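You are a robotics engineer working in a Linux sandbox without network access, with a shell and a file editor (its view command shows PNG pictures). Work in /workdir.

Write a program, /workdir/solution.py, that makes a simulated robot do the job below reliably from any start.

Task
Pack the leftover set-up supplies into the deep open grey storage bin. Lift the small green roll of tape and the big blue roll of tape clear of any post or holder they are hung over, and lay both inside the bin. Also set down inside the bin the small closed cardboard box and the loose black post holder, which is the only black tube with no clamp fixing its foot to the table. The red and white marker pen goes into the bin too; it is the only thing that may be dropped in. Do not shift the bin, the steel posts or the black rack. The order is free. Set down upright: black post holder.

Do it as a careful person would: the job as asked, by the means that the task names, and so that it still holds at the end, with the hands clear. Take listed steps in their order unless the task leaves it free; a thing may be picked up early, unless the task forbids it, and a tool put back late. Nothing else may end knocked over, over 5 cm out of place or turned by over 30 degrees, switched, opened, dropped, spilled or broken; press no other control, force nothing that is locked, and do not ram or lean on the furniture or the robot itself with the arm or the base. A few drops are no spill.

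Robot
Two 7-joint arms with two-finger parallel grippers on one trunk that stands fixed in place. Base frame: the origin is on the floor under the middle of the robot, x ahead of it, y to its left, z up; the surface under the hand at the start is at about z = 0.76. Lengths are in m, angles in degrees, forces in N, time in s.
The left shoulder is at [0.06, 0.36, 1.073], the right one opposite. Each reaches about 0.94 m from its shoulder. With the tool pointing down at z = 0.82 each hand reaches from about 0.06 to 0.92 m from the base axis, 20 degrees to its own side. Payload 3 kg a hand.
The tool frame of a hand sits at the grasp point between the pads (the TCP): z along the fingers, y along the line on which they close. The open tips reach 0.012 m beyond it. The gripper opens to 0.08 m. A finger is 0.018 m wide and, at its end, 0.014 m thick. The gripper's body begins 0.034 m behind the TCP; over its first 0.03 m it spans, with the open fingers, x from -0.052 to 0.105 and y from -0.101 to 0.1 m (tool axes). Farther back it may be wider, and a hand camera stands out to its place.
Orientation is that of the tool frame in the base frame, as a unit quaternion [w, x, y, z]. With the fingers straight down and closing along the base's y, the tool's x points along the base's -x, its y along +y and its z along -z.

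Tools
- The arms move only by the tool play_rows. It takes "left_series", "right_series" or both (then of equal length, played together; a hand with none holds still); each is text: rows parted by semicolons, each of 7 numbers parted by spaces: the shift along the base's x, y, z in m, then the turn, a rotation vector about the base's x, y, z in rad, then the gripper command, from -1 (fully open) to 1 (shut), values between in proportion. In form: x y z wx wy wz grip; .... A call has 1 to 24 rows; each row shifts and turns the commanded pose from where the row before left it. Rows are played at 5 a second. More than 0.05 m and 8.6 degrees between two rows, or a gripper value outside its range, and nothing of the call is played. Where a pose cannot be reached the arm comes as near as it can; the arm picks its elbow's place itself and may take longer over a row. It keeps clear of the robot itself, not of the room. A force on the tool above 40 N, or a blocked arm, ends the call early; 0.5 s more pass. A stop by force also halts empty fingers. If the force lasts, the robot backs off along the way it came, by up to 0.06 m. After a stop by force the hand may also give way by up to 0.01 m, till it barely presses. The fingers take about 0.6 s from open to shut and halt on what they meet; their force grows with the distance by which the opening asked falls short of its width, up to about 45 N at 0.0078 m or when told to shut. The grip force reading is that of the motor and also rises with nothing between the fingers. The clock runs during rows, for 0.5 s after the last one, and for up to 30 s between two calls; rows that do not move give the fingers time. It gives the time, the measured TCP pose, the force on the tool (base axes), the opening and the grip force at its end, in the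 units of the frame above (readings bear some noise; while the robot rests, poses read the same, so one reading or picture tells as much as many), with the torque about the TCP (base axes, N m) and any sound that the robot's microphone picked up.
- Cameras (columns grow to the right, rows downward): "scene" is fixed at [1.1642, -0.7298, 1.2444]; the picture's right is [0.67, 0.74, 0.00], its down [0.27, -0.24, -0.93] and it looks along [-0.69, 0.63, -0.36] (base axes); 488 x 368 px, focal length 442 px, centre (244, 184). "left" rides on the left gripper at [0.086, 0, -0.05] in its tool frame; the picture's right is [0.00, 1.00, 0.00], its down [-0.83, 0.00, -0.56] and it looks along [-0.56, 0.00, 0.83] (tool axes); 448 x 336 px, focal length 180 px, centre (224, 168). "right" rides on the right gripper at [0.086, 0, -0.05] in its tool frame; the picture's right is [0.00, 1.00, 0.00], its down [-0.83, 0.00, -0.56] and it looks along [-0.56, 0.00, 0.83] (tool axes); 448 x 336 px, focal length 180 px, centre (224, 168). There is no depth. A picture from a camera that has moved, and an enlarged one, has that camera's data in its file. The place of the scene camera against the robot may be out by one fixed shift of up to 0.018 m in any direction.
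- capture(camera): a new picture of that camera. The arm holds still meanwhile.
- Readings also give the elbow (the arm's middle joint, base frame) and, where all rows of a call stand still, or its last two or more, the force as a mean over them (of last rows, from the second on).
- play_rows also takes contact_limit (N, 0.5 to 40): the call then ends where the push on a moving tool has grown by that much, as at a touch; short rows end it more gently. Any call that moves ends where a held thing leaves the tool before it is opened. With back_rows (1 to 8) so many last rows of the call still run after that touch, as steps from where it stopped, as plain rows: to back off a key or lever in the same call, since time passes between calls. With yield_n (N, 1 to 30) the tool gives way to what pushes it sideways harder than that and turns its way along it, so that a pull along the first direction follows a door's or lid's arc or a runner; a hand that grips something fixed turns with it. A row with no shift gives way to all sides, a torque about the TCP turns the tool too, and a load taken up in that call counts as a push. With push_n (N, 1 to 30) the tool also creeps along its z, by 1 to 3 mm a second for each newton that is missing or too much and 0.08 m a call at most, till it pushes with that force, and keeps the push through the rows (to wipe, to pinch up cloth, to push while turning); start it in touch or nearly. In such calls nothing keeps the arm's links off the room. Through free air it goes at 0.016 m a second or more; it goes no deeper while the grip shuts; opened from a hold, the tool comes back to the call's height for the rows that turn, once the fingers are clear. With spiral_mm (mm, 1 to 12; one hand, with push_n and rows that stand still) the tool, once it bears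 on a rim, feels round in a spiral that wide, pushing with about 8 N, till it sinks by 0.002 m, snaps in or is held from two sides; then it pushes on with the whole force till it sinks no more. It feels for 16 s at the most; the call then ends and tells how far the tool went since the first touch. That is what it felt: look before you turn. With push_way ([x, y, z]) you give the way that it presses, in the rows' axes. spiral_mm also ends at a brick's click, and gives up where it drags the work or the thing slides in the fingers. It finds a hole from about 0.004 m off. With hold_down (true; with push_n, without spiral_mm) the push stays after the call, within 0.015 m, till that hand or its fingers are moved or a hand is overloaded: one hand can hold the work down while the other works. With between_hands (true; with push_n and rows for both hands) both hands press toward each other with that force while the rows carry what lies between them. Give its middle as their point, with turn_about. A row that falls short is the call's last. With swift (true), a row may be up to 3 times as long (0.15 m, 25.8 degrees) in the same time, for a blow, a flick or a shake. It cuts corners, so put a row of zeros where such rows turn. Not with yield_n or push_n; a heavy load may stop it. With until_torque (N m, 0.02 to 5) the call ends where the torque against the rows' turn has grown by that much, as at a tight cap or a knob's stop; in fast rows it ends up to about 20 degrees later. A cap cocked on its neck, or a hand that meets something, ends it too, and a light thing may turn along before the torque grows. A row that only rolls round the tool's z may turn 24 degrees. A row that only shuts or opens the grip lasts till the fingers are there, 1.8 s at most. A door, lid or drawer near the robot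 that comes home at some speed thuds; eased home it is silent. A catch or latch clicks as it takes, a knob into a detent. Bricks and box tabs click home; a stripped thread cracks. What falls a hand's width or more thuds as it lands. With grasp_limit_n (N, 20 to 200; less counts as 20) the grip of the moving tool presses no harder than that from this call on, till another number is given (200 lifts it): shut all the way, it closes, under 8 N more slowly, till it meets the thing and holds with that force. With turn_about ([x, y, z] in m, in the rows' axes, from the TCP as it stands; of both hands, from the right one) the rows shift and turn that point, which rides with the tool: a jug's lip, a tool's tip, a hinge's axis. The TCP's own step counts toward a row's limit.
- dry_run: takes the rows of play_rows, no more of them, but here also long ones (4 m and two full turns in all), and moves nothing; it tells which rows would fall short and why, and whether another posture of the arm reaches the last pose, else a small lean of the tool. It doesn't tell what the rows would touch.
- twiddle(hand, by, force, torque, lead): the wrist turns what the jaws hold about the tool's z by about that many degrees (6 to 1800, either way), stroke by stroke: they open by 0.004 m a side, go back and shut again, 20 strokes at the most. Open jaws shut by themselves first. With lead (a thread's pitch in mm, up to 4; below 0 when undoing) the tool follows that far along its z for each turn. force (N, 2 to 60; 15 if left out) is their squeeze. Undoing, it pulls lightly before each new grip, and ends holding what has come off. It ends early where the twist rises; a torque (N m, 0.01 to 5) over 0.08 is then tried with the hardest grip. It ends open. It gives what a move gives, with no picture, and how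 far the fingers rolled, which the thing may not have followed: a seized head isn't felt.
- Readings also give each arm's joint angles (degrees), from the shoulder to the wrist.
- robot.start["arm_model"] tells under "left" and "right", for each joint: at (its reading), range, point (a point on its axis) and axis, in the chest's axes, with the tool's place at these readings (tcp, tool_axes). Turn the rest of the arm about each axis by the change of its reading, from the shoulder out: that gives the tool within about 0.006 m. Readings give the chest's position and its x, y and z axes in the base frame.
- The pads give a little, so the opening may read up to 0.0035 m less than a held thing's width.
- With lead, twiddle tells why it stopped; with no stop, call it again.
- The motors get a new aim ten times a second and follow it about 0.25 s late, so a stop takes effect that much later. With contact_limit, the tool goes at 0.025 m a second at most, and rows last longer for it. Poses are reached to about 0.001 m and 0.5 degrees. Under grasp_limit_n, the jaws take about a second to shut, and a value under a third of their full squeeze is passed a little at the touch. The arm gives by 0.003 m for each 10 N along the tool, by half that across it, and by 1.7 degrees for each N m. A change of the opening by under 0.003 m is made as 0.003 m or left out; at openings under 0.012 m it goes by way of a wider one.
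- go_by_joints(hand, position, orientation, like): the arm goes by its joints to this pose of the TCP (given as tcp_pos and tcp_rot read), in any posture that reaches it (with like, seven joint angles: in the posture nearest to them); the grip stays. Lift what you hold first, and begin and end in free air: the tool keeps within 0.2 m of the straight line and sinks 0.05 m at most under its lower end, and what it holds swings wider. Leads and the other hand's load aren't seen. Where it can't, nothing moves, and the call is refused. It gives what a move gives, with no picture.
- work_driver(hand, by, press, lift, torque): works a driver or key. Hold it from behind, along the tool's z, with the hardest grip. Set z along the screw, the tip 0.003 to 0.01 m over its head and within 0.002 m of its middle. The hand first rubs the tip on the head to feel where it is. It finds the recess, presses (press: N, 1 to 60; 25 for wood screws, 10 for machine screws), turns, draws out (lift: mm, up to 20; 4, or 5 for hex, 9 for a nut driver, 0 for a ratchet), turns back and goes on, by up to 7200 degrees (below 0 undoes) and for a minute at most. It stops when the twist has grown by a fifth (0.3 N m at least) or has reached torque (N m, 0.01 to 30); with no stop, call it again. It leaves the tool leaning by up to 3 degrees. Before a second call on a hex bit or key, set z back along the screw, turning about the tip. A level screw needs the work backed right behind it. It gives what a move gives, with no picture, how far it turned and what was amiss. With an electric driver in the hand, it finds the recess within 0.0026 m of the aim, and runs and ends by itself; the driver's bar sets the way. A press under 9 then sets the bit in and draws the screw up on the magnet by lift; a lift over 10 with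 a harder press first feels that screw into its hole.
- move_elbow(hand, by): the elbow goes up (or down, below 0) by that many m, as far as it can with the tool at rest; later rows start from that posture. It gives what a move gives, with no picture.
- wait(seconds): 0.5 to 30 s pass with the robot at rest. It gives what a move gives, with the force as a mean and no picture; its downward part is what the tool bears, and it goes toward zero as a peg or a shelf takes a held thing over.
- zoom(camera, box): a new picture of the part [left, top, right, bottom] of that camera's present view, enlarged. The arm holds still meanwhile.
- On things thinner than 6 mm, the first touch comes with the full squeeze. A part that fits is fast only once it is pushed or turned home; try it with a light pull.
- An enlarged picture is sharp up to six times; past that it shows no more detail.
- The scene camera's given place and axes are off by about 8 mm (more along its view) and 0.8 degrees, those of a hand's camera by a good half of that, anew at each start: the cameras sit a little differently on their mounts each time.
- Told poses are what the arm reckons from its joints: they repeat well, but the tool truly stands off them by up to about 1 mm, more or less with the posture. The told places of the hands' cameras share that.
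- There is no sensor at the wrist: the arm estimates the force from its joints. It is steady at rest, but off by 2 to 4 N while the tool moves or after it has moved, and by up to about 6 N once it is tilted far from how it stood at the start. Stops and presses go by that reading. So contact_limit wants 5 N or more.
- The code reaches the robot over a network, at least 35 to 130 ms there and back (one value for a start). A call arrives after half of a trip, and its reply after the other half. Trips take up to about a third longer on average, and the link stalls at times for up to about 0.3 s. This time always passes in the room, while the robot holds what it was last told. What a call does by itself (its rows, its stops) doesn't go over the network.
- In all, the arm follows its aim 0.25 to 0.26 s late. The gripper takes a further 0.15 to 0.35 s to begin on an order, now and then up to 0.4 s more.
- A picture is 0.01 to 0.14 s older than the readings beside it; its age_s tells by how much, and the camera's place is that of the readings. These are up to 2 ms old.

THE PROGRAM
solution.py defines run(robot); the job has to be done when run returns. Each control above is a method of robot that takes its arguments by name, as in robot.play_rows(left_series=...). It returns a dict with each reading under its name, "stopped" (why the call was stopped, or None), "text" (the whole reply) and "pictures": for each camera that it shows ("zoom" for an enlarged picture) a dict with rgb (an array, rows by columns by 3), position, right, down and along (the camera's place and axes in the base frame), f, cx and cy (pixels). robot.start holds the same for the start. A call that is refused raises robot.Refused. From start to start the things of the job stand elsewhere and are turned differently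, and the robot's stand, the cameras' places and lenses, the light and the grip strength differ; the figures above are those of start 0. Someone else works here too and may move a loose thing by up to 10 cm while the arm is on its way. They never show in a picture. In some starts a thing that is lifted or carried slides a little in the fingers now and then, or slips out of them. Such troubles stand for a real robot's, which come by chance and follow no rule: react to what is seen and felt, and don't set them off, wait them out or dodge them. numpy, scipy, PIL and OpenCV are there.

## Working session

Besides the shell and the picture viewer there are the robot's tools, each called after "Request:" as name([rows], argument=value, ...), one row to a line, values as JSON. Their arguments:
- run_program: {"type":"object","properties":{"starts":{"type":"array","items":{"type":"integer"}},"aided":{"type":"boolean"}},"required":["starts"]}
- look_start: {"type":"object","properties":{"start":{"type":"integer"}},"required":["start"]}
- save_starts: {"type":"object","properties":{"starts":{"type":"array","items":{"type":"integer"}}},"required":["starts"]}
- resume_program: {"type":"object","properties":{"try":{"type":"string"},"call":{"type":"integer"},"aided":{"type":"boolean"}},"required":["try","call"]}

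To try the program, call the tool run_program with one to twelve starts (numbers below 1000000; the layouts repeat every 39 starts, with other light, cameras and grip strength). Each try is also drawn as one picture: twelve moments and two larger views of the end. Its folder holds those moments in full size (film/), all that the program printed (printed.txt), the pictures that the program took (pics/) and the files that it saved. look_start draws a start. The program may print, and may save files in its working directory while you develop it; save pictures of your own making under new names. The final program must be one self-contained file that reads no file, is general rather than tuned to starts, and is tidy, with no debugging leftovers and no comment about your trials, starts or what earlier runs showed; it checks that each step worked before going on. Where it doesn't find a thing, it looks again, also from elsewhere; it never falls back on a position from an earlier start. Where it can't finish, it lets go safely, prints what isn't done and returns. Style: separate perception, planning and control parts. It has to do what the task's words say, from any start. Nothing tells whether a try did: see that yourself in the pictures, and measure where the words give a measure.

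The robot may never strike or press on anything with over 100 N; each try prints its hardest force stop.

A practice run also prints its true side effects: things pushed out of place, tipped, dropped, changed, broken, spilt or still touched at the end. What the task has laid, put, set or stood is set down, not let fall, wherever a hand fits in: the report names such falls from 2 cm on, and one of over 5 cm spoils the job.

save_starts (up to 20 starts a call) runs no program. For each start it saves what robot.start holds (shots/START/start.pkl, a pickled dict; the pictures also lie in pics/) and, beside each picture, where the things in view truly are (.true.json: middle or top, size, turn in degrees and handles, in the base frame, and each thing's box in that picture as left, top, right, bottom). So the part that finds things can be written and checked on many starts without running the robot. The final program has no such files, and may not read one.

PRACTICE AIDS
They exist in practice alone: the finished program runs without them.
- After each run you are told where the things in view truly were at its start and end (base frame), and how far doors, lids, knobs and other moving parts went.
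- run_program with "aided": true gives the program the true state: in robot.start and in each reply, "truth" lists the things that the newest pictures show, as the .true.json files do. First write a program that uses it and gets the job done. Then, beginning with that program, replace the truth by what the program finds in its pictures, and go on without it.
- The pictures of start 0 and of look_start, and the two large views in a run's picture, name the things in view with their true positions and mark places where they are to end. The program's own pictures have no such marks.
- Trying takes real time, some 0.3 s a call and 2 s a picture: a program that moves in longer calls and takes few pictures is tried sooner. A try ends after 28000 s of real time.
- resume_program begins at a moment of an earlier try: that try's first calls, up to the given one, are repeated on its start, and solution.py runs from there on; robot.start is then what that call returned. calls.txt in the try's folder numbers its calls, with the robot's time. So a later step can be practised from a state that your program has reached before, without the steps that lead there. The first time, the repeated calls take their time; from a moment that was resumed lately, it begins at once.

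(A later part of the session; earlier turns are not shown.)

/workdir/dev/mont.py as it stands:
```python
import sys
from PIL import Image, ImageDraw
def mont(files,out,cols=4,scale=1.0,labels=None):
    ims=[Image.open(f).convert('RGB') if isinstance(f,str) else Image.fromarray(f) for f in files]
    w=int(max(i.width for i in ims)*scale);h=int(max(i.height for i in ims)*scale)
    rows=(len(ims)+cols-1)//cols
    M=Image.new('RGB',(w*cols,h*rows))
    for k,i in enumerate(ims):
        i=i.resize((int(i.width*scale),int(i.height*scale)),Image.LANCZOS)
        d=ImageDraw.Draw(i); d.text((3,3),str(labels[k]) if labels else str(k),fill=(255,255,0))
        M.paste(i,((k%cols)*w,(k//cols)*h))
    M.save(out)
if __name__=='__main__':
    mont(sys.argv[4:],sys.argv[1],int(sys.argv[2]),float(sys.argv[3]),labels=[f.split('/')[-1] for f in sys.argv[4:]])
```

```bash
cd /workdir/dev; cat src/c_view.py src/d_find.py
```

```text
# ======================================================================================
# Perception: pictures, the table and what stands on it
# ======================================================================================

CELL = 0.002
CORNER = np.array([0.2, -0.85])
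CELLS = np.stack(np.meshgrid(np.arange(440), np.arange(850), indexing="ij"), -1) * CELL + CORNER
HOLE_PITCH = 0.025


def cell_of(points):
    """Index into a map of the table for each point."""
    index = np.rint((points[..., :2] - CORNER) / CELL).astype(int)
    return index[..., 0].clip(0, CELLS.shape[0] - 1), index[..., 1].clip(0, CELLS.shape[1] - 1)


def disc(radius):
    return cv2.getStructuringElement(cv2.MORPH_ELLIPSE, (2 * round(radius / CELL) + 1,) * 2)


def blur(image, sigma):
    return cv2.GaussianBlur(image, (0, 0), sigma)


def sample(image, pixels):
    """Bilinear lookup at (column, row) positions of any shape; zero outside the image."""
    flat = pixels.reshape(-1, 2).astype(np.float32)
    padded = np.resize(flat, (len(flat) // 1024 + 1, 1024, 2))
    values = cv2.remap(image, padded, None, cv2.INTER_LINEAR)
    return values.reshape(-1, *image.shape[2:])[:len(flat)].reshape(pixels.shape[:-1] + image.shape[2:])


class View:
    """A hand camera's picture, with the pose and opening of the hand that took it."""

    def __init__(self, picture, tool, gap):
        axes = np.stack([picture[key] for key in ("right", "down", "along")], 1)
        self.told = self.camera = frame(picture["position"] - TABLE, Rotation.from_matrix(axes).as_matrix())
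        self.focal, self.centre = picture["f"], np.array([picture["cx"], picture["cy"]]) - 0.5
        self.rgb, self.tool, self.gap = np.asarray(picture["rgb"], np.float32), tool, gap
        self.log, self.fields = np.log(self.rgb + 12), {}

    def mount(self, error):
        """Correct the camera's pose by a shift and a turn in its own axes."""
        self.camera = self.told @ frame(error[:3], Rotation.from_rotvec(error[3:6]).as_matrix())
        return self

    @property
    def eye(self):
        return self.camera[:3, 3]

    def project(self, points):
        local = (points - self.eye) @ self.camera[:3, :3]
        return local[..., :2] * (self.focal / np.maximum(local[..., 2:], 1e-3)) + self.centre

    def cast(self, pixels, height=0.0):
        """Where the rays through these pixels meet a level plane."""
        rays = vec(*((pixels - self.centre) / self.focal).T, 1) @ self.camera[:3, :3].T
        return self.eye + rays * ((height - self.eye[2]) / rays[..., 2:])

    @cached_property
    def unmasked(self):
        """One wherever the picture is not covered by the hand itself."""
        mask = np.ones(self.rgb.shape[:2], np.float32)
        near = self.gap / 2
        parts = [grid([-.022, .022], [-.2, .2], [-.033, -.06])]
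        for sign in (-1, 1):
            pad = grid([-.0115, .0115], sign * np.array([near - .001, near + .016]), [.0135, -.012])
            link = np.hstack([grid([-.012, .012], sign * np.array([near + .006, near + .018]), [-.002]),
                              grid([-.013, .013], sign * np.array([near + .014, near + .036]), [-.034])])
            parts += [pad, link]
        for corners in parts:
            outline = self.project(carry(self.tool, vec(*corners))).clip(-9999, 9999)
            cv2.fillConvexPoly(mask, cv2.convexHull(outline.astype(np.int32)), 0)
        return mask

    @cached_property
    def colours(self):
        return colour_maps(self)

    def edge_field(self, sigma):
        if sigma not in self.fields:
            self.fields[sigma] = edge_field(self.log, sigma, 0.025 / sigma)
        return self.fields[sigma]

    @cached_property
    def smooth(self):
        return blur(self.log, max(0.3, 0.4 * self.focal * CELL / self.eye[2]))

    def from_above(self):
        """The picture laid onto the table plane, and where it is valid."""
        pixels = self.project(vec(*np.moveaxis(CELLS, -1, 0), 0))
        valid = (sample(self.unmasked, pixels) > 0.99) & (norm(CELLS - self.eye[:2]) < 1.5 * self.eye[2])
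        return sample(self.smooth, pixels), valid

    @cached_property
    def holes(self):
        """Pixels of the table's screw holes: dark dots with an even surround."""
        image, valid = self.from_above()
        grey = image.mean(2)
        dots, smooth = blur(grey, 2.5) - blur(grey, 0.9), blur(grey, 0.8)
        peaks = (dots == cv2.dilate(dots, disc(0.008))) & (dots > 0.035)
        i, j = np.nonzero(peaks & ndimage.binary_erosion(valid, iterations=7))
        around = np.radians(np.arange(0, 360, 22.5))
        ring = sample(smooth, vec(j[:, None] + 5 * np.cos(around), i[:, None] + 5 * np.sin(around)))
        keep = (ring.std(1) < 0.09) & (ring.min(1) > smooth[i, j] + 0.05)
        i, j = i[keep], j[keep]
        offsets = [(low - high) / (2 * (low + high - 2 * dots[i, j]) - 1e-9)
                   for low, high in ((dots[i - 1, j], dots[i + 1, j]), (dots[i, j - 1], dots[i, j + 1]))]
        return self.project(vec(*(CELLS[i, j] + CELL * vec(*offsets)).T, 0))

    @cached_property
    def bare(self):
        """Map of where the picture shows bare table: like the surround of a hole close by."""
        image, valid = self.from_above()
        holes = self.cast(self.holes)
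        if len(holes) < 5:
            return np.zeros(valid.shape, bool)
        holes = holes[norm(wrap(holes[:, :2] - lattice_phase(holes), HOLE_PITCH)) < 0.004]
        others = np.ones(valid.shape, bool)
        others[cell_of(holes)] = False
        distance, nearest = ndimage.distance_transform_edt(others, sampling=CELL, return_indices=True)
        colour = cv2.medianBlur(image, 5)
        surround = cv2.medianBlur((image * 40).astype(np.uint8), 9)[tuple(nearest)] / 40
        alike = np.abs(colour - surround).max(2) < 0.2
        return valid & (distance < 0.021) & (alike | (distance < 0.007))


def lattice_waves(points):
    return np.exp(2j * np.pi * points[..., :2] / HOLE_PITCH)


def lattice_phase(points):
    return np.angle(lattice_waves(points).sum(-2)) * HOLE_PITCH / (2 * np.pi)


def calibrate(views):
    """A camera's mounting error: the one that lays the holes of all views onto one lattice."""
    views = [view for view in views if len(view.holes) > 20]
    spread = np.repeat([0.006, 0.01], 3)

    def holes(error):
        return [view.mount(error).cast(view.holes) for view in views]

    def misfit(error, shared):
        spots = [np.vstack(holes(error))] if shared else holes(error)
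        apart = [wrap(spot[:, :2] - lattice_phase(spot), HOLE_PITCH).ravel() / 0.001 for spot in spots]
        return np.r_[np.concatenate(apart), 2 * error / spread]

    def agreement(error):
        return np.abs(lattice_waves(np.vstack(holes(error))).mean(0)).mean() - 0.005 * np.sum((error / spread) ** 2)

    def refine(error, shared):
        return least_squares(misfit, error, args=(shared,), loss="soft_l1", x_scale=spread, max_nfev=30).x

    if not views:
        return np.zeros(6)
    error = refine(np.zeros(6), False)
    steps = np.arange(-0.015, 0.016, 0.003)
    error = refine(max(error + vec(*grid(steps, steps, 0, 0, 0, 0)), key=agreement), True)
    for view in views:
        view.mount(error)
    return error


def relief(views, levels=np.arange(0, 0.2, 0.005)):
    """Upper bound on the height of what stands on each cell; the sight lines to bare table are free."""
    height = np.zeros(CELLS.shape[:2], np.float32)
    for level, above in zip(levels, levels[1:]):
        free = np.zeros(height.shape, np.uint8)
        for view in views:
            scale = view.eye[2] / (view.eye[2] - level)
            row, column = (view.eye[:2] - CORNER) / CELL * (1 - scale)
            free |= cv2.warpAffine(view.bare.view(np.uint8), np.array([[scale, 0, column], [0, scale, row]]),
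                                   height.shape[::-1], flags=cv2.INTER_NEAREST | cv2.WARP_INVERSE_MAP)
        height[(free == 0) & (height >= level - 1e-6)] = above
    return cv2.morphologyEx(height, cv2.MORPH_OPEN, disc(0.002))


# ======================================================================================
# Perception: finding a thing and fitting its model to the pictures' edges
# ======================================================================================

def ramp(values, low, high):
    return np.clip((values - low) / (high - low), 0, 1)


def colour_maps(view):
    """For each kind of surface, how much each pixel looks like it."""
    red, green, blue = cv2.split(blur(view.log, 0.7))
    light = (red + green + blue) / 3
    rows, columns = np.indices(light.shape)
    bare = view.bare[cell_of(view.cast(vec(columns.ravel(), rows.ravel())))].reshape(light.shape)
    shade = (np.median(light[bare]) if bare.any() else np.percentile(light, 70)) - light
    solid, black = 1.0 - bare, ramp(shade, 0.5, 0.9)
    reddish = ramp(np.minimum(red - green, red - blue + 0.25), 0.2, 0.45)
    maps = dict(solid=solid, black=black, red=reddish, white=(1 - reddish) * (1 - black),
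                card=solid * (1 - ramp(shade, 0.9, 1.3)) * (1 - ramp(green - np.maximum(red, blue), 0.1, 0.2)),
                blue=solid * ramp(blue - red, 0.1, 0.35),
                green=ramp(np.minimum(green - red, 2 * green - red - blue), 0.08, 0.25))
    return {name: image.astype(np.float32) for name, image in maps.items()}


def edge_field(image, sigma, floor):
    """For each pixel, how clearly an edge runs there: cosine and sine of twice its normal's angle."""
    down, right = np.gradient(blur(image, sigma), axis=(0, 1))
    xx, xy, yy = (blur(dot(a, b), 0.7) for a, b in ((right, right), (right, down), (down, down)))
    return np.dstack([xx - yy, 2 * xy]) / (xx + yy + floor ** 2)[..., None]


def double_angle(normals):
    x, y = np.moveaxis(unit(normals), -1, 0)
    return vec(x * x - y * y, 2 * x * y)


class Finder:
    """Finds things in views that show one state of the room; covers are (shape, pose) that may hide them."""

    def __init__(self, views, covers=()):
        self.views, self.covers, self.planes = views, covers, {}

    def plane(self, height, colour=None):
        """The views' mean edge field, or colour, on a level plane; a map of every second cell."""
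        key = round(height, 3), colour
        if key not in self.planes:
            cells = CELLS[::2, ::2] if colour else CELLS
            total, weight = 0, 0.7 if len(self.views) > 2 else 0.01
            for view in self.views:
                pixels = view.project(vec(cells[..., 0], cells[..., 1], height))
                valid = (sample(view.unmasked, pixels) > 0.99) & (norm(cells - view.eye[:2]) < 1.5 * view.eye[2])
                valid = cv2.erode(valid.astype(np.float32), np.ones((3, 3)))[..., None]
                if colour:
                    image = sample(view.colours[colour], pixels)[..., None]
                else:
                    image = edge_field(sample(view.smooth, pixels), 0.7, 0.03)
                total, weight = total + image * valid, weight + valid
            image = total / weight
            self.planes[key] = [np.ascontiguousarray(c if colour else blur(c, 0.7)[::2, ::2]) for c in np.moveaxis(image, -1, 0)]
        return self.planes[key]

    def guesses(self, shape, lie, area, count):
        """Poses where the thing, seen from above in one of its rests, matches best."""
        resting, period = lie
        edges = move_edges(resting, shape.edges(resting, 10 * UP))
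        edges = edges[(np.abs(edges[:, 1, 2]) < 0.3) & (edges[:, 0, 2] > 0.4 * edges[:, 0, 2].max())]
        rows, columns = np.nonzero(area[::2, ::2])
        top, left, height, width = rows.min(), columns.min(), np.ptp(rows) + 1, np.ptp(columns) + 1
        step = np.degrees(0.005 / norm(edges[:, 0, :2]).max())
        best, best_yaw = np.full((height, width), -9.0), np.zeros((height, width))
        for yaw in np.arange(0, period or 1, step):
            pose = frame(rotation=turned(yaw))
            turned_edges = move_edges(pose, edges)
            normals = double_angle(vec(turned_edges[:, 1, 0], -turned_edges[:, 1, 1]))
            terms = [(point, None, normal / len(edges)) for point, normal in zip(turned_edges[:, 0], normals)]
            terms += [(point, colour, [0.6 / len(points) / len(shape.paint)])
                      for colour, points in shape.paint for point in carry(pose @ resting, points)]
            score = np.zeros((height, width), np.float32)
            for point, colour, weights in terms:
                row, column = np.rint(point[:2] / (2 * CELL)).astype(int) + (top, left)
                level = round(point[2] / 0.008) * 0.008 if colour else round(point[2] / 0.002) * 0.002
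                for image, weight in zip(self.plane(level, colour), weights):
                    score += np.float32(weight) * image[row:row + height, column:column + width]
            best_yaw[score > best] = yaw
            best = np.maximum(best, score)
        peaks = (best == ndimage.maximum_filter(best, 7)) & area[::2, ::2][top:top + height, left:left + width]
        ranked = np.argwhere(peaks)[np.argsort(-best[peaks])[:count]]
        return [frame((*CELLS[2 * (i + top), 2 * (j + left)], 0), turned(best_yaw[i, j])) @ resting for i, j in ranked]

    def in_sight(self, view, points):
        seen = sample(view.unmasked, view.project(points)) > 0.99
        for shape, pose in self.covers:
            seen &= ~shape.hides(carry(inverse(pose), points), carry(inverse(pose), view.eye[None])[0])
        return seen

    def outlines(self, shape, pose):
        """Each view that shows the thing, with the edges that it shows and its pixels to the metre."""
        for view in self.views:
            edges = shape.edges(pose, view.eye)
            seen = self.in_sight(view, carry(pose, edges[:, 0]))
            if seen.sum() > 0.15 * len(edges) and norm(pose[:2, 3] - view.eye[:2]) < 1.5 * view.eye[2]:
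                yield view, edges[seen], view.focal / norm(pose[:3, 3] - view.eye)

    def match(self, shape, pose, variants=None, slack=0.0006):
        """How well the pictures show the thing at a pose, or at each of many variants of it."""
        poses = pose if variants is None else variants
        total, count = np.zeros(poses.shape[:-2]), 20
        for view, edges, scale in self.outlines(shape, pose):
            sigma = max(0.6, slack * scale)
            pixels = view.project(carry(poses, edges[:, 0]))
            along = view.project(carry(poses, edges[:, 0] + 0.001 * edges[:, 1])) - pixels
            fits = -dot(sample(view.edge_field(round(sigma, 1)), pixels), double_angle(along)).mean(-1)
            for colour, points in shape.paint:
                shown = self.in_sight(view, carry(pose, points))
                if shown.any():
                    fits += 0.6 / len(shape.paint) * sample(view.colours[colour], view.project(carry(poses, points[shown]))).mean(-1)
            total, count = total + fits * len(edges), count + len(edges)
        return total / count

    def fit(self, shape, pose, freedom, reach=0.005):
        """Move the model onto the edges in the pictures. Each row of freedom is a shift and
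        a turn about the thing's origin that it may make, as large as is to be expected."""
        moved = np.zeros(len(freedom))
        for span in (reach, 0.6 * reach, 0.002, 0.001):
            parts = [self.crossings(*outline, pose, freedom, span) for outline in self.outlines(shape, pose)]
            if not parts:
                break
            offsets, strengths, slopes = map(np.vstack, zip(*parts))
            step = np.zeros(len(freedom))
            for width in np.repeat([0.5, 0.35, 0.25], 3):
                weights = strengths * np.exp(-0.5 * ((offsets - (slopes @ step)[:, None]) / width) ** 2)
                target = dot(weights, offsets) / (weights.sum(1) + 1e-9)
                trust = slopes.T * weights.sum(1) / (weights.sum(1) + 0.3)
                step = np.linalg.solve(trust @ slopes + np.eye(len(step)), trust @ target - moved)
            moved += step
            pose = nudged(pose, step @ freedom)
        return pose

    @staticmethod
    def crossings(view, edges, scale, pose, freedom, span):
        """Picture edges across each model edge: their offsets and strengths, and how the model's
        edge moves with each freedom; offsets are in units of the span that was searched."""
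        span = max(span * scale, 2.0)
        pixels = view.project(carry(pose, edges[:, 0]))
        along = unit(view.project(carry(pose, edges[:, 0] + 0.001 * edges[:, 1])) - pixels)
        across = along[:, ::-1] * (1, -1)
        offsets = np.linspace(-1, 1, 41)
        lines = pixels[:, None] + span * offsets[:, None] * across[:, None]
        image, half = blur(view.log, max(0.6, span / 12)), max(0.6, span / 12) * across[:, None]
        beside = lines + np.linspace(-0.002, 0.002, 5)[:, None, None, None] * scale * along[:, None]
        contrast = norm((sample(image, beside + half) - sample(image, beside - half)).mean(0))
        peaks = (contrast == ndimage.maximum_filter1d(contrast, 7, axis=1)) & (np.abs(offsets) < 1)
        strengths = peaks * contrast ** 2 / (contrast ** 2 + 0.08 ** 2)
        slopes = dot(view.project(carry(nudged(pose, 0.01 * freedom), edges[:, 0])) - pixels, across).T
        return np.broadcast_to(offsets, strengths.shape), strengths, slopes / 0.01 / span

    def search(self, shape, area, rests):
        """The best pose within an area, and how well it matches."""
        guesses = [pose for lie in rests for pose in self.guesses(shape, lie, area, 3)]
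        poses = [self.fit(shape, pose, ON_TOP) for pose in guesses]
        return max(((pose, float(self.match(shape, pose))) for pose in poses), key=lambda found: found[1])


ON_TOP = np.diag([0.01, 0.01, 0, 0, 0, 0.2])[[0, 1, 5]]
LOOSE = np.diag([0.01, 0.01, 0.005, 0.15, 0.15, 0.15])
```

```bash
cd /workdir/dev; cat src/kin.py src/s_survey.py lib.py geo.py
```

```text
class Kinematics:
    """One arm with its elbow up, and on the right swung inward, away from the frame's pillar."""

    def __init__(self, start, hand):
        self.model = model = {key: np.array(value) for key, value in start["arm_model"][hand].items()}
        self.side, self.swivel = SIDE[hand], {"left": 0.0, "right": 30.0}[hand]
        self.points = points = model["point"] + start["chest position"] - TABLE
        self.tool = frame(model["tcp"] + start["chest position"] - TABLE, model["tool_axes"].T)
        self.shoulder = points[1]
        self.upper, self.fore = norm(points[3] - points[1]), norm(points[5] - points[3])
        self.crook = np.arccos(abs(model["axis"][4] @ unit(points[5] - points[3])))
        to_tool = self.tool[:3, 3] - points[5]
        self.length = abs(to_tool @ model["axis"][6])
        self.offset = np.sqrt(to_tool @ to_tool - self.length ** 2)
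        self.roll_middle, self.roll_range = model["range"][6].mean(), np.ptp(model["range"][6]) / 2

    def posture(self, poses):
        """How the arm stands at each of these tool poses."""
        x, y, z, position = np.moveaxis(poses[..., :3, :], -1, 0)
        flange = position - self.length * z - self.shoulder
        forearm, swivel = unit(flange * (1, 1, 0)), np.radians(self.swivel)
        for _ in range(8):
            outward = unit(forearm - dot(forearm, z)[..., None] * z)
            wrist = flange - self.offset * outward
            span, along = norm(wrist)[..., None], unit(wrist)
            leftward = unit(np.cross(UP, along))
            across = np.cos(swivel) * np.cross(along, leftward) + np.sin(swivel) * leftward
            corner = np.arccos(np.clip((span ** 2 + self.fore ** 2 - self.upper ** 2) / (2 * span * self.fore), -1, 1))
            forearm = np.cos(corner + self.crook) * along - np.sin(corner + self.crook) * across
        roll = -self.side * heading(vec(-dot(outward, x), dot(outward, y)))
        return Posture(spare=self.upper + self.fore - span[..., 0],
                       bend=np.degrees(np.arccos(np.clip(dot(forearm, z), -1, 1))),
                       roll=wrap(roll - self.roll_middle), wrist=self.shoulder + wrist,
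                       elbow=self.shoulder + wrist - self.fore * (np.cos(corner) * along - np.sin(corner) * across))

    def bearing(self, pose):
        return heading(pose[..., :3, 3] - self.shoulder)

    def joints(self, pose):
        """Joint angles for one tool pose."""
        posture = self.posture(pose)
        seed = np.array([self.swivel - self.side * self.bearing(pose), 25, -self.swivel, 100, 0,
                         posture.bend, posture.roll + self.roll_middle])

        def misfit(angles):
            turns = unit(self.model["axis"]) * np.radians(angles - self.model["at"])[:, None]
            links = [np.eye(4)]
            for point, rotation in zip(self.points, Rotation.from_rotvec(turns).as_matrix()):
                links.append(links[-1] @ frame(point - rotation @ point, rotation))
            elbow = carry(links[3], self.points[3:4])[0]
            return np.r_[(links[7] @ self.tool - pose)[:3].ravel(), 0.3 * (elbow - posture.elbow), 2e-5 * (angles - seed)]

        low, high = self.model["range"].T.copy()
        if self.swivel:
            low[1] = 5
        return least_squares(misfit, np.clip(seed, low + 1, high - 1), bounds=(low, high), x_scale=30, max_nfev=60).x

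    def route(self, start, goal):
        """Waypoints from start to goal, the hand turning the way that the last joint allows."""
        first, last = angles_of(start), angles_of(goal)
        turn = self.side * (self.posture(goal).roll - self.posture(start).roll) + self.bearing(goal) - self.bearing(start)
        last[0] = first[0] + turn + wrap(last[0] - first[0] - turn)
        count = int(max(norm(goal[:3, 3] - start[:3, 3]) / 0.22, abs(last[0] - first[0]) / 90)) + 2
        path = frame(np.linspace(start[:3, 3], goal[:3, 3], count), aim(*np.linspace(first, last, count).T))
        shortfall = np.maximum(0.03 - self.posture(path).spare, 0)
        inward = unit((self.shoulder - path[:, :3, 3]) * (1, 1, 0))
        return [*shifted(path, inward * shortfall[:, None])[1:-1], goal]


@dataclass
class Posture:
    spare: np.ndarray
    bend: np.ndarray
    roll: np.ndarray
    wrist: np.ndarray
    elbow: np.ndarray
class Arm:
    def __init__(self, robot, hand):
        self.robot, self.hand, self.reading, self.jaws = robot, hand, robot.start, -1.0
        self.kinematics = Kinematics(robot.start, hand)
    @property
    def pose(self):
        rotation = Rotation.from_quat(np.roll(self.reading[self.hand + "_tcp_rot"], -1)).as_matrix()
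        return frame(self.reading[self.hand + "_tcp_pos"] - TABLE, rotation)
    def follow(self, path, **options):
        turns = Rotation.from_matrix(path[1:, :3, :3] @ np.swapaxes(path[:-1, :3, :3], 1, 2)).as_rotvec()
        rows = np.c_[np.diff(path[:, :3, 3], axis=0), turns, np.full(len(turns), self.jaws)]
        for first in range(0, len(rows), 24):
            text = ";".join(" ".join(f"{v:.6f}" for v in row) for row in rows[first:first + 24])
            self.reading = self.robot.play_rows(**{self.hand + "_series": text}, **options)
            if self.reading["stopped"]:
                print('STOP', self.reading["stopped"][:100]); return False
        return True
    def travel(self, goal):
        for w in self.kinematics.route(self.pose, goal):
            q=self.kinematics.joints(w)
            self.reading = self.robot.go_by_joints(hand=self.hand, position=list(w[:3, 3] + TABLE), orientation=list(np.roll(Rotation.from_matrix(w[:3, :3]).as_quat(), 1)), like=list(q))
            if self.reading['stopped'] or abs(q-self.reading[self.hand+'_joint angles']).max()>15: print(self.reading['stopped'],np.round(q),self.reading[self.hand+'_joint angles'])
        if norm(self.pose[:3,3]-goal[:3,3])>0.004: print(self.hand,'err',self.pose[:3,3]-goal[:3,3])

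SURVEY = {"left": [(0.48, 0.24, 0, 10), (0.50, 0.04, 0, 28), (0.66, 0.06, -80, 25), (0.68, 0.26, -160, 25), (0.64, 0.46, -80, 12), (0.48, 0.46, -10, 28)],
          "right": [(0.48, -0.08, 0, 10), (0.66, -0.08, 80, 25), (0.72, -0.28, 160, 20), (0.62, -0.32, 90, 32), (0.54, -0.28, 10, 28)]}
def run(robot):
    import pickle
    arms = {h: Arm(robot, h) for h in SIDE}
    park = lambda h: arms[h].travel(frame((0.5, 0.4 if h=='left' else -0.22, 0.68), aim(0)))
    log = [(h, robot.start['pictures'][h], 0.08, arms[h].pose) for h in SIDE]; T = {}
    park('right')
    for h in SIDE:
        for x, y, yaw, tilt in SURVEY[h]:
            arms[h].travel(frame((x, y, 0.28), aim(yaw, tilt)))
            r = robot.capture(camera=h)
            log.append((h, r['pictures'][h], 0.08, arms[h].pose))
            T.update({t['name']: t for t in r['truth'] if 'centre' in t})
        park(h)
    pickle.dump((log, T), open('log.pkl', 'wb'))
import sys,pickle,glob,time,os
sys.path.insert(0,'/workdir/dev')
for f in sorted(glob.glob('/workdir/dev/src/[a-h]_*.py')): exec(compile(open(f).read(),f,'exec'))
from mont import mont
def survey(d,cal=True):
    L,T=pickle.load(open(d+'/log.pkl','rb')); V={h:[View(p,t,g) for hh,p,g,t in L if hh==h] for h in SIDE}
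    if cal:
        cf=d+'/cal.pkl'
        if not os.path.exists(cf): pickle.dump({h:calibrate(V[h]) for h in V},open(cf,'wb'))
        c=pickle.load(open(cf,'rb'))
        for h in V:
            for v in V[h]: v.mount(c[h])
    return V,T
SURV=[d for d in sorted(glob.glob('/workdir/runs/011_*')) if os.path.exists(d+'/log.pkl')]
NAMES={'parts bin':BIN,'masking tape':BLUE,'insulating tape':GREEN,'short screw box':BOX,'tall post holder':HOLDER,'marker pen':MARKER}
def tpose(n,t):
    c=np.array(t['centre'])-TABLE; y=t['yaw']; s=NAMES[n]
    if s is BIN: return frame((*c[:2],0),turned(y))
    if s is HOLDER: return frame(c-turned(y+90)@[0.0055,0,0],turned(y+90))
    if s is MARKER: return frame(c,turned(y,0,90))
    if s is GREEN: return frame(c,turned(0,-t['tilt']))
    return frame(c,turned(y))
AREA=(CELLS[...,0]>0.38)&(CELLS[...,0]<0.92)&(abs(CELLS[...,1])<0.68)
def perr(s,p,tp):
    d=(p-tp)[:3,3]*1000; ax=2 if s in(MARKER,GREEN,BLUE) else 0
    a=wrap(heading(p[:3,ax])-heading(tp[:3,ax]),180 if s is BOX else 360) if s not in(GREEN,BLUE) else np.degrees(np.arccos(min(1,abs(p[:3,2]@tp[:3,2]))))
    return np.r_[d,a]
def draw(v,items,sc=1.0,gam=0.7):
    im=cv2.resize((255*(v.rgb/255)**gam).astype(np.uint8),None,fx=sc,fy=sc,interpolation=cv2.INTER_CUBIC)
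    for k,(s,p) in enumerate(items):
        for u in v.project(carry(p,s.edges(p,v.eye)[:,0])):
            if abs(u).max()<3000: cv2.circle(im,tuple(np.int32((u+.5)*sc)),0 if sc<1.3 else 1,[(255,255,0),(255,0,255),(0,255,0),(255,0,0),(0,255,255),(255,128,0)][k%6],-1)
    return im
import numpy as np, cv2
from scipy.spatial.transform import Rotation
DOWN = np.diag([-1.0, 1.0, -1.0])
def turn(v): return Rotation.from_rotvec(v).as_matrix()
def aim(yaw, tilt=0.0, roll=0.0):
    a = np.stack(np.broadcast_arrays(yaw, roll, np.add(tilt, 180.0)), -1).astype(float)
    return Rotation.from_euler("ZXY", a, degrees=True).as_matrix()
def loft(rings, step=0.004):
    pts = []
    def line(a, b): 
        return np.linspace(a, b, int(np.linalg.norm(b - a) / step) + 2)
    rings = np.array(rings, float)
    for ring in rings:
        pts += [line(a, b) for a, b in zip(ring, np.roll(ring, 1, 0))]
    for lo, hi in zip(rings, rings[1:]):
        pts += [line(a, b) for a, b in zip(lo, hi)]
    return np.vstack(pts)
def slab(x0, x1, y0, y1, z): return [(x0, y0, z), (x1, y0, z), (x1, y1, z), (x0, y1, z)]
def body():
    parts = [loft([slab(-.021, .021, -.096, .096, -.034), slab(-.024, .024, -.102, .102, -.044), slab(-.032, .032, -.102, .102, -.10)]),
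             loft([slab(-.052, -.028, -.017, .017, -.046), slab(-.052, -.028, -.017, .017, -.084)]),
             loft([[(x, y, z) for x, z in ((.097, -.0495), (.1105, -.0685), (.091, -.082), (.078, -.063))] for y in (-.013, .013)], .002),
             loft([slab(0, 0, -.005, .005, 0)]) * 0 + [0, 0, -.034],
             loft([[(.03, y, -.0895), (.083, y, -.0683)] for y in (-.005, .005)], .002),
             loft([slab(-.04, .04, -.09, 0, -.10), slab(-.04, .04, -.09, 0, -.14)])]
    a = np.radians(np.arange(0, 360, 15))
    parts.append(loft([np.c_[.045 * np.cos(a), .045 * np.sin(a), np.full(len(a), z)] for z in (-.1, -.2)], .006))
    return np.vstack(parts)
def fingers(g):
    f = loft([slab(-.009, .009, g / 2, g / 2 + .014, .012), slab(-.0105, .0105, g / 2, g / 2 + .026, -.024), slab(-.0105, .0105, g / 2, g / 2 + .026, -.034)])
    return np.vstack([f, f * [1, -1, 1]])
def binh(u, v, m):
    u = np.abs(u)
    side = np.clip((u + m - .069) / .003, 0, 1) * .125
    back = (v + m > .109) * .125
    front = (v - m < -.109) * np.where(u + m > .062, .125, .069)
    return np.where((u - m < .075) & (np.abs(v) - m < .1175), np.maximum(np.maximum(side, back), np.maximum(front, .004)), 0)
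if __name__=='__main__':
    print(np.round(aim(0),2), np.round(aim(30,20,10),3))
    B=body(); print(len(B))
    P=np.vstack([B,fingers(0.03)])
    for m in (0.002,0.003,0.004):
      for u,v,roll in ((0,0,0),(.008,0,0),(.014,0,0),(.02,0,0),(.034,0,0),(.008,.014,10),(.014,.014,10),(.008,-.025,-10),(.016,-.025,-10)):
        res=[]
        for psi in (-10,-5,0,5,10):
            for th in range(0,40,2):
                Q=P@aim(180+psi,th,-roll).T
                res.append((round(float((binh(Q[:,0]+u,Q[:,1]+v,m)-Q[:,2]).max()),4),psi,th))
        res.sort(); print(m,u,v,roll,res[:2],[r for r in res if r[1]==0][:2])
```

```bash
cd /workdir/dev; cat e4.py arm0.py t2.py mont.py tab.py; ls ../runs ../runs/006_start10 ../runs/006_start10/pics; cat ../start0/pics/000_scene.true.json 2>/dev/null | head -c 3000
```

```text
def run(robot):
    L=A(robot,'left'); R=A(robot,'right'); Z=0.76
    T={n:L.true(n) for n in ('parts bin','insulating tape','masking tape','tall post holder','short screw box','marker pen')}
    b=T['parts bin']; O=np.r_[b['centre'][:2],Z]; by=b['yaw']; B=Rotation.from_euler('z',by,degrees=True).as_matrix()
    W=lambda u,v,z:O+B@[u,v,z]
    up=lambda p,z=0.22:np.r_[p[:2],Z+z]
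    def rep(a,n):
        t=a.true(n); bb=a.true('parts bin')
        print('   ',n,t and (np.round(B.T@(t['centre']-O),3),t['yaw']-by,t['tilt'],t['foot_top_z']),bb and (np.round(B.T@(bb['centre']-O),3)[:2],bb['yaw']-by))
    def pick(a,p,ang,gap,lift=(0,0,0),**kw):
        a.g=1-gap/0.04; a.go(up(p),ang); a.go(p+[0,0,0.07],ang); robot.capture(camera=a.h); a.go(p,ang,step=0.005,contact_limit=7,tag='pick'); a.go(p,ang,tag='again'); a.grip(0,**kw)
        a.go(p+lift+[0,0,0.012],ang,step=0.004); a.go(up(p+lift),ang,step=0.015,tag='lifted'); robot.capture(camera=a.h)
    def place(a,n,p,ang,gap):
        a.go(up(p),ang,tag='over'); a.go(up(p,0.16),ang); robot.capture(camera=a.h); a.go(p,ang,step=0.005,contact_limit=6,tag='down'); rep(a,n); robot.capture(camera='scene')
        a.grip(gap); a.go(); rep(a,n); a.go(up(p),ang,step=0.02); robot.capture(camera=a.h); a.go(); rep(a,n)
    R.go([0.3,-0.55,1.1],(-30,0,0),tag='park')
    g=np.array(T['insulating tape']['centre']); n=np.array([0,np.sin(np.radians(21)),np.cos(np.radians(21))])
    pick(L,g+n*0.0085+[0,0.001,0],(90,38,0),0.08,lift=np.array([0,-0.002,0]))
    place(L,'insulating tape',W(0.015,0.014,0.044),(by-170,22,-10),0.072)
    h=np.array(T['tall post holder']['centre'])+[-0.0055+0.007,0,0.027]
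    pick(L,h,(-90,12,0),0.055,lift=np.array([0.001,-0.002,0]))
    place(L,'tall post holder',W(0.048,-0.065,0.06),(by-180,12,0),0.048)
    gt=B.T@(L.true('insulating tape')['centre']-O)
    m=np.array(T['masking tape']['centre'])
    pick(L,m+[0,-0.047,0.0115],(-180,15,0),0.04)
    an=(by-190,15,10); d=aim(*an)[:,1]
    place(L,'masking tape',W(min(gt[0],0.01),gt[1]+0.002,0.044)+np.r_[d[:2],0]*0.046,an,0.027)
    k=T['marker pen']; p=np.array(k['centre'])+[0,0,0.005]
    pick(L,p,(k['yaw'],0,0),0.04)
    place(L,'marker pen',W(0,0.036,0.098),(by-90,0,0),0.04)
    L.go([0.35,0.45,1.1],(0,0,0))
    x=T['short screw box']; p=np.array(x['centre'])+[0,0,0.02]
    print(x['yaw'])
    pick(R,p,(x['yaw']+180,15,0),0.08,grasp_limit_n=25)
    place(R,'short screw box',W(-0.021,-0.062,0.05),(by,15,-12),0.068)
import numpy as np, pickle
from scipy.spatial.transform import Rotation
def aim(yaw, tilt=0.0, roll=0.0):
    a = np.stack(np.broadcast_arrays(yaw, roll, np.add(tilt, 180.0)), -1).astype(float)
    return Rotation.from_euler("ZXY", a, degrees=True).as_matrix()
def wrap(a): return (a+180)%360-180
def angles(R):
    y,r,t=Rotation.from_matrix(R).as_euler("ZXY",degrees=True); return np.array([y,wrap(t-180),r])
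class A:
    def __init__(s,robot,h):
        s.r=robot; s.h=h; s.last=robot.start; s.g=-1; s.yaw=0
    def pose(s):
        q=s.last[s.h+'_tcp_rot']; return np.array(s.last[s.h+'_tcp_pos']),Rotation.from_quat(q[1:]+q[:1]).as_matrix()
    def play(s,rows,**kw):
        for i in range(0,len(rows),24):
            s.last=s.r.play_rows(**{s.h+'_series':';'.join(' '.join('%.6f'%x for x in r) for r in rows[i:i+24])},**kw)
            if s.last['stopped']: print('   STOP',s.last['stopped'][:150]); return False
        return True
    def go(s,p=None,a=None,step=0.03,tag=None,**kw):
        p0,R0=s.pose(); a0=angles(R0); a0[0]=s.yaw+wrap(a0[0]-s.yaw)
        p=p0 if p is None else np.array(p,float); a=a0 if a is None else np.array(a,float); s.yaw=a[0]
        n=int(max(1,np.ceil(np.linalg.norm(p-p0)/step),np.ceil(np.abs(a-a0).sum()/7)))
        t=np.linspace(0,1,n+1)[:,None]; P=p0+t*(p-p0); R=aim(*(a0+t*(a-a0)).T)
        W=Rotation.from_matrix(R[1:]@R[:-1].transpose(0,2,1)).as_rotvec()
        ok=s.play(np.c_[np.diff(P,axis=0),W,np.full(n,s.g)],**kw)
        p1,R1=s.pose()
        if tag: print(tag,'err',np.round((p1-p)*1000,1),np.round(wrap(angles(R1)-a),1),'q',np.round(s.last[s.h+'_joint angles']).astype(int),'F',s.last[s.h+'_force'],'gap',s.last[s.h+'_finger_gap'])
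        return ok
    def grip(s,gap,**kw):
        s.g=1-gap/0.04; s.play([[0,0,0,0,0,0,s.g]]*(1 if gap else 3),**kw); print('   grip',s.last[s.h+'_finger_gap'],s.last[s.h+'_gripper_force'])
    def true(s,n):
        for t in s.last['truth']:
            if t['name']==n and 'centre' in t: return t
from lib import *
E={n:[] for n in NAMES}
for d in SURV:
    V,T=survey(d); F=Finder(V['left']+V['right']); o=d[-2:]; t0=time.time()
    for n,s in NAMES.items():
        tp=tpose(n,T[n])
        P=[F.fit(s,p,ON_TOP) for p in F.guesses(s,s.rests[s is GREEN],AREA,3)]
        if s is GREEN: P=[F.fit(s,p,LOOSE) for p in P]
        S=np.array([F.match(s,p) for p in P]); k=np.argmax(S); e=perr(s,P[k],tp); E[n].append(np.r_[e,(F.fit(s,P[k],LOOSE)-tp)[2,3]*1000])
        o+=' |%s %.1f %.1f %+.1fd %.2f/%.2f'%(s.name[:3],e[0],e[1],e[3],S[k],np.delete(S,k).max())
    print(o,'%.0fs'%(time.time()-t0))
for n in E: print(n,np.mean(E[n],0).round(1),np.std(E[n],0).round(1))
import sys
from PIL import Image, ImageDraw
def mont(files,out,cols=4,scale=1.0,labels=None):
    ims=[Image.open(f).convert('RGB') if isinstance(f,str) else Image.fromarray(f) for f in files]
    w=int(max(i.width for i in ims)*scale);h=int(max(i.height for i in ims)*scale)
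    rows=(len(ims)+cols-1)//cols
    M=Image.new('RGB',(w*cols,h*rows))
    for k,i in enumerate(ims):
        i=i.resize((int(i.width*scale),int(i.height*scale)),Image.LANCZOS)
        d=ImageDraw.Draw(i); d.text((3,3),str(labels[k]) if labels else str(k),fill=(255,255,0))
        M.paste(i,((k%cols)*w,(k//cols)*h))
    M.save(out)
if __name__=='__main__':
    mont(sys.argv[4:],sys.argv[1],int(sys.argv[2]),float(sys.argv[3]),labels=[f.split('/')[-1] for f in sys.argv[4:]])
import json,pickle,glob,numpy as np
names=["parts bin","masking tape","tall post holder","insulating tape","long optical post","short optical post","post rack","marker pen","short screw box","hex key","cured mirror"]
def truth(s):
    T={}
    for c in ('scene','left','right'):
        for t in json.load(open(f'/workdir/shots/{s}/pics/000_{c}.true.json'))['things']:
            if 'centre' in t: T[t['name']]=t
    return T
if __name__=='__main__':
  allT={s:truth(s) for s in range(39)}
  alln=set(n for T in allT.values() for n in T)
  print(alln)
  for n in names[:9]:
    print(n)
    for s in range(39):
        t=allT[s].get(n)
        if t: print('  ',s,t['centre'],t.get('size'),t.get('yaw'),t.get('tilt'),t.get('foot_top_z'))
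../runs:
003_start10
004_start10
005_start10
006_start10
007_start10
008_start16
008_start20
009_start0
010_start59
011_start39
011_start40
011_start41
011_start42
011_start43
011_start44
011_start55
011_start59
011_start64
011_start67
011_start72
011_start77
012_start64

../runs/006_start10:
calls.txt
film
film.png
pics
printed.txt
solution.py

../runs/006_start10/pics:
000_left.json
000_left.png
000_right.json
000_right.png
000_scene.json
000_scene.png
005_left.json
005_left.png
013_left.json
013_left.png
018_left.json
018_left.png
021_scene.json
021_scene.png
025_left.json
025_left.png
030_left.json
030_left.png
038_left.json
038_left.png
041_left.json
041_left.png
044_scene.json
044_scene.png
048_left.json
048_left.png
053_left.json
053_left.png
061_left.json
061_left.png
064_left.json
064_left.png
067_scene.json
067_scene.png
071_left.json
071_left.png
078_left.json
078_left.png
086_left.json
086_left.png
089_left.json
089_left.png
092_scene.json
092_scene.png
096_left.json
096_left.png
102_right.json
102_right.png
109_right.json
109_right.png
113_right.json
113_right.png
115_scene.json
115_scene.png
119_right.json
119_right.png
```

View /workdir/start0/pics/000_scene.png

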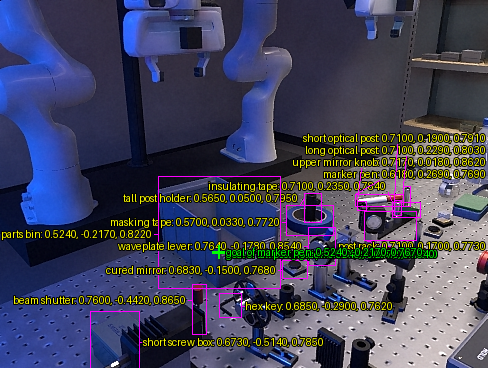

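```bash
cd /workdir/dev; python mont.py v/inhand.png 4 0.85 $(ls ../runs/006_start10/pics/*_left.png ../runs/006_start10/pics/1*_right.png | grep -v 000_); cat ../runs/006_start10/printed.txt | cut -c1-200
```

```text
   STOP stopped in row 13 (right hand): the force on the tool passed its limit at 50 N (the readings are from after the stop); the commanded pose is now the m
park err [101.6 151.8   0.9] [11.9 -0.2  0.3] q [  1 -39  -6 150  -4  68  15] F [3.3, 2.5, -2.9] gap 0.08
pick err [0.1 0.3 0.5] [-0.  -0.  -0.2] q [-11  54   0  80  43  62  54] F [0.5, -2.2, 1.5] gap 0.08
again err [-0.2  0.2 -0.2] [0.1 0.1 0.4] q [-11  54   0  79  43  63  54] F [-0.6, -2.6, 1.2] gap 0.08
   grip 0.0612 42.9
lifted err [-0.2  0.3  0. ] [-0.3 -0.   0.1] q [-11  37  -1  81  39  75  63] F [-0.6, -3.8, -1.7] gap 0.0612
over err [-0.6  0.2  0.2] [ 0.3  0.2 -0.2] q [ 24  36  29  86 -43  73 -89] F [-2.7, 0.3, -1.2] gap 0.0612
down err [-0.1  0.   0.9] [ 0.1 -0.1 -0.4] q [ 27  51  23  86 -50  60 -80] F [-1.5, -1.1, 1.3] gap 0.0612
    insulating tape (array([0.016, 0.016, 0.036]), 9.0, 12, [0.779, 0.814]) (array([0., 0.]), 0.0)
   grip 0.0722 0.1
    insulating tape (array([0.017, 0.015, 0.013]), 20.0, 0, [0.764, 0.783]) (array([0., 0.]), 0.0)
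    insulating tape (array([0.017, 0.015, 0.013]), 20.0, 0, [0.764, 0.783]) (array([0., 0.]), 0.0)
pick err [0.1 0.4 1.2] [-0.1 -0.1 -0.1] q [  3  30  15 116 -29  42 -50] F [-2.6, -0.5, 0.3] gap 0.0552
again err [-0.1  0.1 -0.8] [0.3 0.  0.2] q [  3  30  15 117 -30  41 -50] F [-1.8, 0.8, 0.0] gap 0.0552
   grip 0.0386 43.3
lifted err [-0.5  0.7 -0.1] [0.1 0.  0. ] q [  0  14  20 114 -19  58 -59] F [-1.4, -0.1, -2.8] gap 0.0387
over err [ 0.2  0.  -0.1] [ 0.   0.1 -0.3] q [  25   49   30   65  -36   68 -105] F [-1.0, -1.5, -2.1] gap 0.0387
   STOP stopped in row 20 (left hand): the force on the tool changed by as much as was asked; the commanded pose now lies on the row's line, as far along as t
down err [ 0.9 -0.6  4.9] [0.1 0.  0.3] q [  27   60   26   67  -40   55 -100] F [-1.1, -2.3, -1.0] gap 0.0387
    tall post holder (array([ 0.048, -0.064,  0.039]), -180.0, 0, [0.764, 0.834]) (array([0., 0.]), 0.0)
   grip 0.0487 0.0
    tall post holder (array([ 0.047, -0.064,  0.039]), -180.0, 0, [0.764, 0.834]) (array([0., 0.]), 0.0)
    tall post holder (array([ 0.047, -0.064,  0.039]), -180.0, 0, [0.764, 0.834]) (array([0., 0.]), 0.0)
pick err [0.5 0.1 0.2] [0.1 0.2 0. ] q [   2   36   16  119  -52   17 -117] F [-2.2, -0.5, 0.7] gap 0.0397
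again err [ 0.1  0.2 -0.1] [ 0.2 -0.3  0.3] q [   2   36   17  119  -51   17 -118] F [-1.6, -1.0, 0.9] gap 0.0397
   grip 0.0187 43.0
lifted err [-0.7  0.9  0.2] [ 0.   0.2 -0.2] q [ -14   12   36  124  -24   34 -140] F [-1.4, -1.6, -1.2] gap 0.0186
over err [ 0.2 -0.6  0.2] [-0.1 -0.   0.3] q [  15   33   34   97  -34   42 -107] F [0.3, -1.3, -2.1] gap 0.0186
   STOP stopped in row 24 (left hand): the force on the tool changed by as much as was asked; the commanded pose now lies on the row's line, as far along as t
down err [ 0.5 -0.5  8.5] [-0.2 -0.1 -0.2] q [ 22  48  23  95 -46  28 -98] F [-1.5, -1.9, -0.6] gap 0.0186
    masking tape (array([0.011, 0.015, 0.034]), -101.0, 10, [0.772, 0.816]) (array([0., 0.]), 0.0)
   grip 0.0266 0.1
    masking tape (array([0.011, 0.013, 0.016]), -101.0, 0, [0.764, 0.789]) (array([0., 0.]), 0.0)
    masking tape (array([0.011, 0.013, 0.016]), -101.0, 0, [0.764, 0.789]) (array([0., 0.]), 0.0)
pick err [ 0.  -0.1 -0.4] [0.3 0.1 0.2] q [-13  30  -1 127   0  22  -6] F [-1.2, -1.6, 0.8] gap 0.0396
again err [ 0.1 -0.2 -0.3] [ 0.4  0.  -0.3] q [-14  30   0 128   1  22  -6] F [-0.9, -2.0, 0.0] gap 0.0396
   grip 0.0156 42.3
lifted err [-0.2 -0.1 -1.2] [0.3 0.  0. ] q [-13   5  -1 126   0  48  -6] F [0.1, -1.9, -2.9] gap 0.0156
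over err [-0.6 -0.   1. ] [-0.2 -0.1 -0.1] q [ 18  28  26  97 -14  59 -24] F [-1.5, 0.4, -1.6] gap 0.0156
down err [ 0.1  0.6 -0.3] [-0.1  0.  -0.2] q [ 20  38  22  99 -19  46 -21] F [-1.7, -1.8, 0.9] gap 0.0156
    marker pen (array([-0.001,  0.037,  0.093]), -90.0, 1, [0.844, 0.862]) (array([0., 0.]), 0.0)
   grip 0.0396 0.0
    marker pen (array([-0.   ,  0.037,  0.038]), -90.0, 0, [0.789, 0.807]) (array([0., 0.]), 0.0)
    marker pen (array([-0.   ,  0.037,  0.038]), -90.0, 0, [0.789, 0.807]) (array([0., 0.]), 0.0)
-70.0
pick err [-0.8 -0.5  0. ] [-0.3 -0.1 -0.2] q [ 17  30 -11 123 -21  26 -83] F [0.4, 0.8, 1.8] gap 0.08
again err [ 0.2  0.3 -0.1] [0.3 0.5 0.3] q [ 18  30 -11 122 -22  27 -83] F [0.4, 0.5, 1.2] gap 0.08
   grip 0.059 23.6
lifted err [ 0.8 -0.1 -0.6] [-0.  -0.1  0.1] q [ 16  10  -8 121 -18  47 -90] F [0.7, 1.0, -2.6] gap 0.059
over err [-0.4 -1.3 -0.5] [ 0.5 -0.  -0.2] q [ 30  15  -7 111  -9  71  11] F [2.0, -1.0, -1.6] gap 0.059
   STOP stopped in row 22 (right hand): the force on the tool changed by as much as was asked; the commanded pose now lies on the row's line, as far along as 
down err [-0.6  0.   4. ] [-0.2  0.   0.3] q [ 31  31  -8 114  -7  52  12] F [1.1, 0.6, -0.7] gap 0.059
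    short screw box (array([-0.021, -0.066,  0.035]), -181.0, 12, [0.764, 0.826]) (array([0., 0.]), 0.0)
   grip 0.0681 0.1
    short screw box (array([-0.021, -0.067,  0.029]), -180.0, 0, [0.764, 0.814]) (array([0., 0.]), 0.0)
    short screw box (array([-0.021, -0.067,  0.029]), -180.0, 0, [0.764, 0.814]) (array([0., 0.]), 0.0)
```

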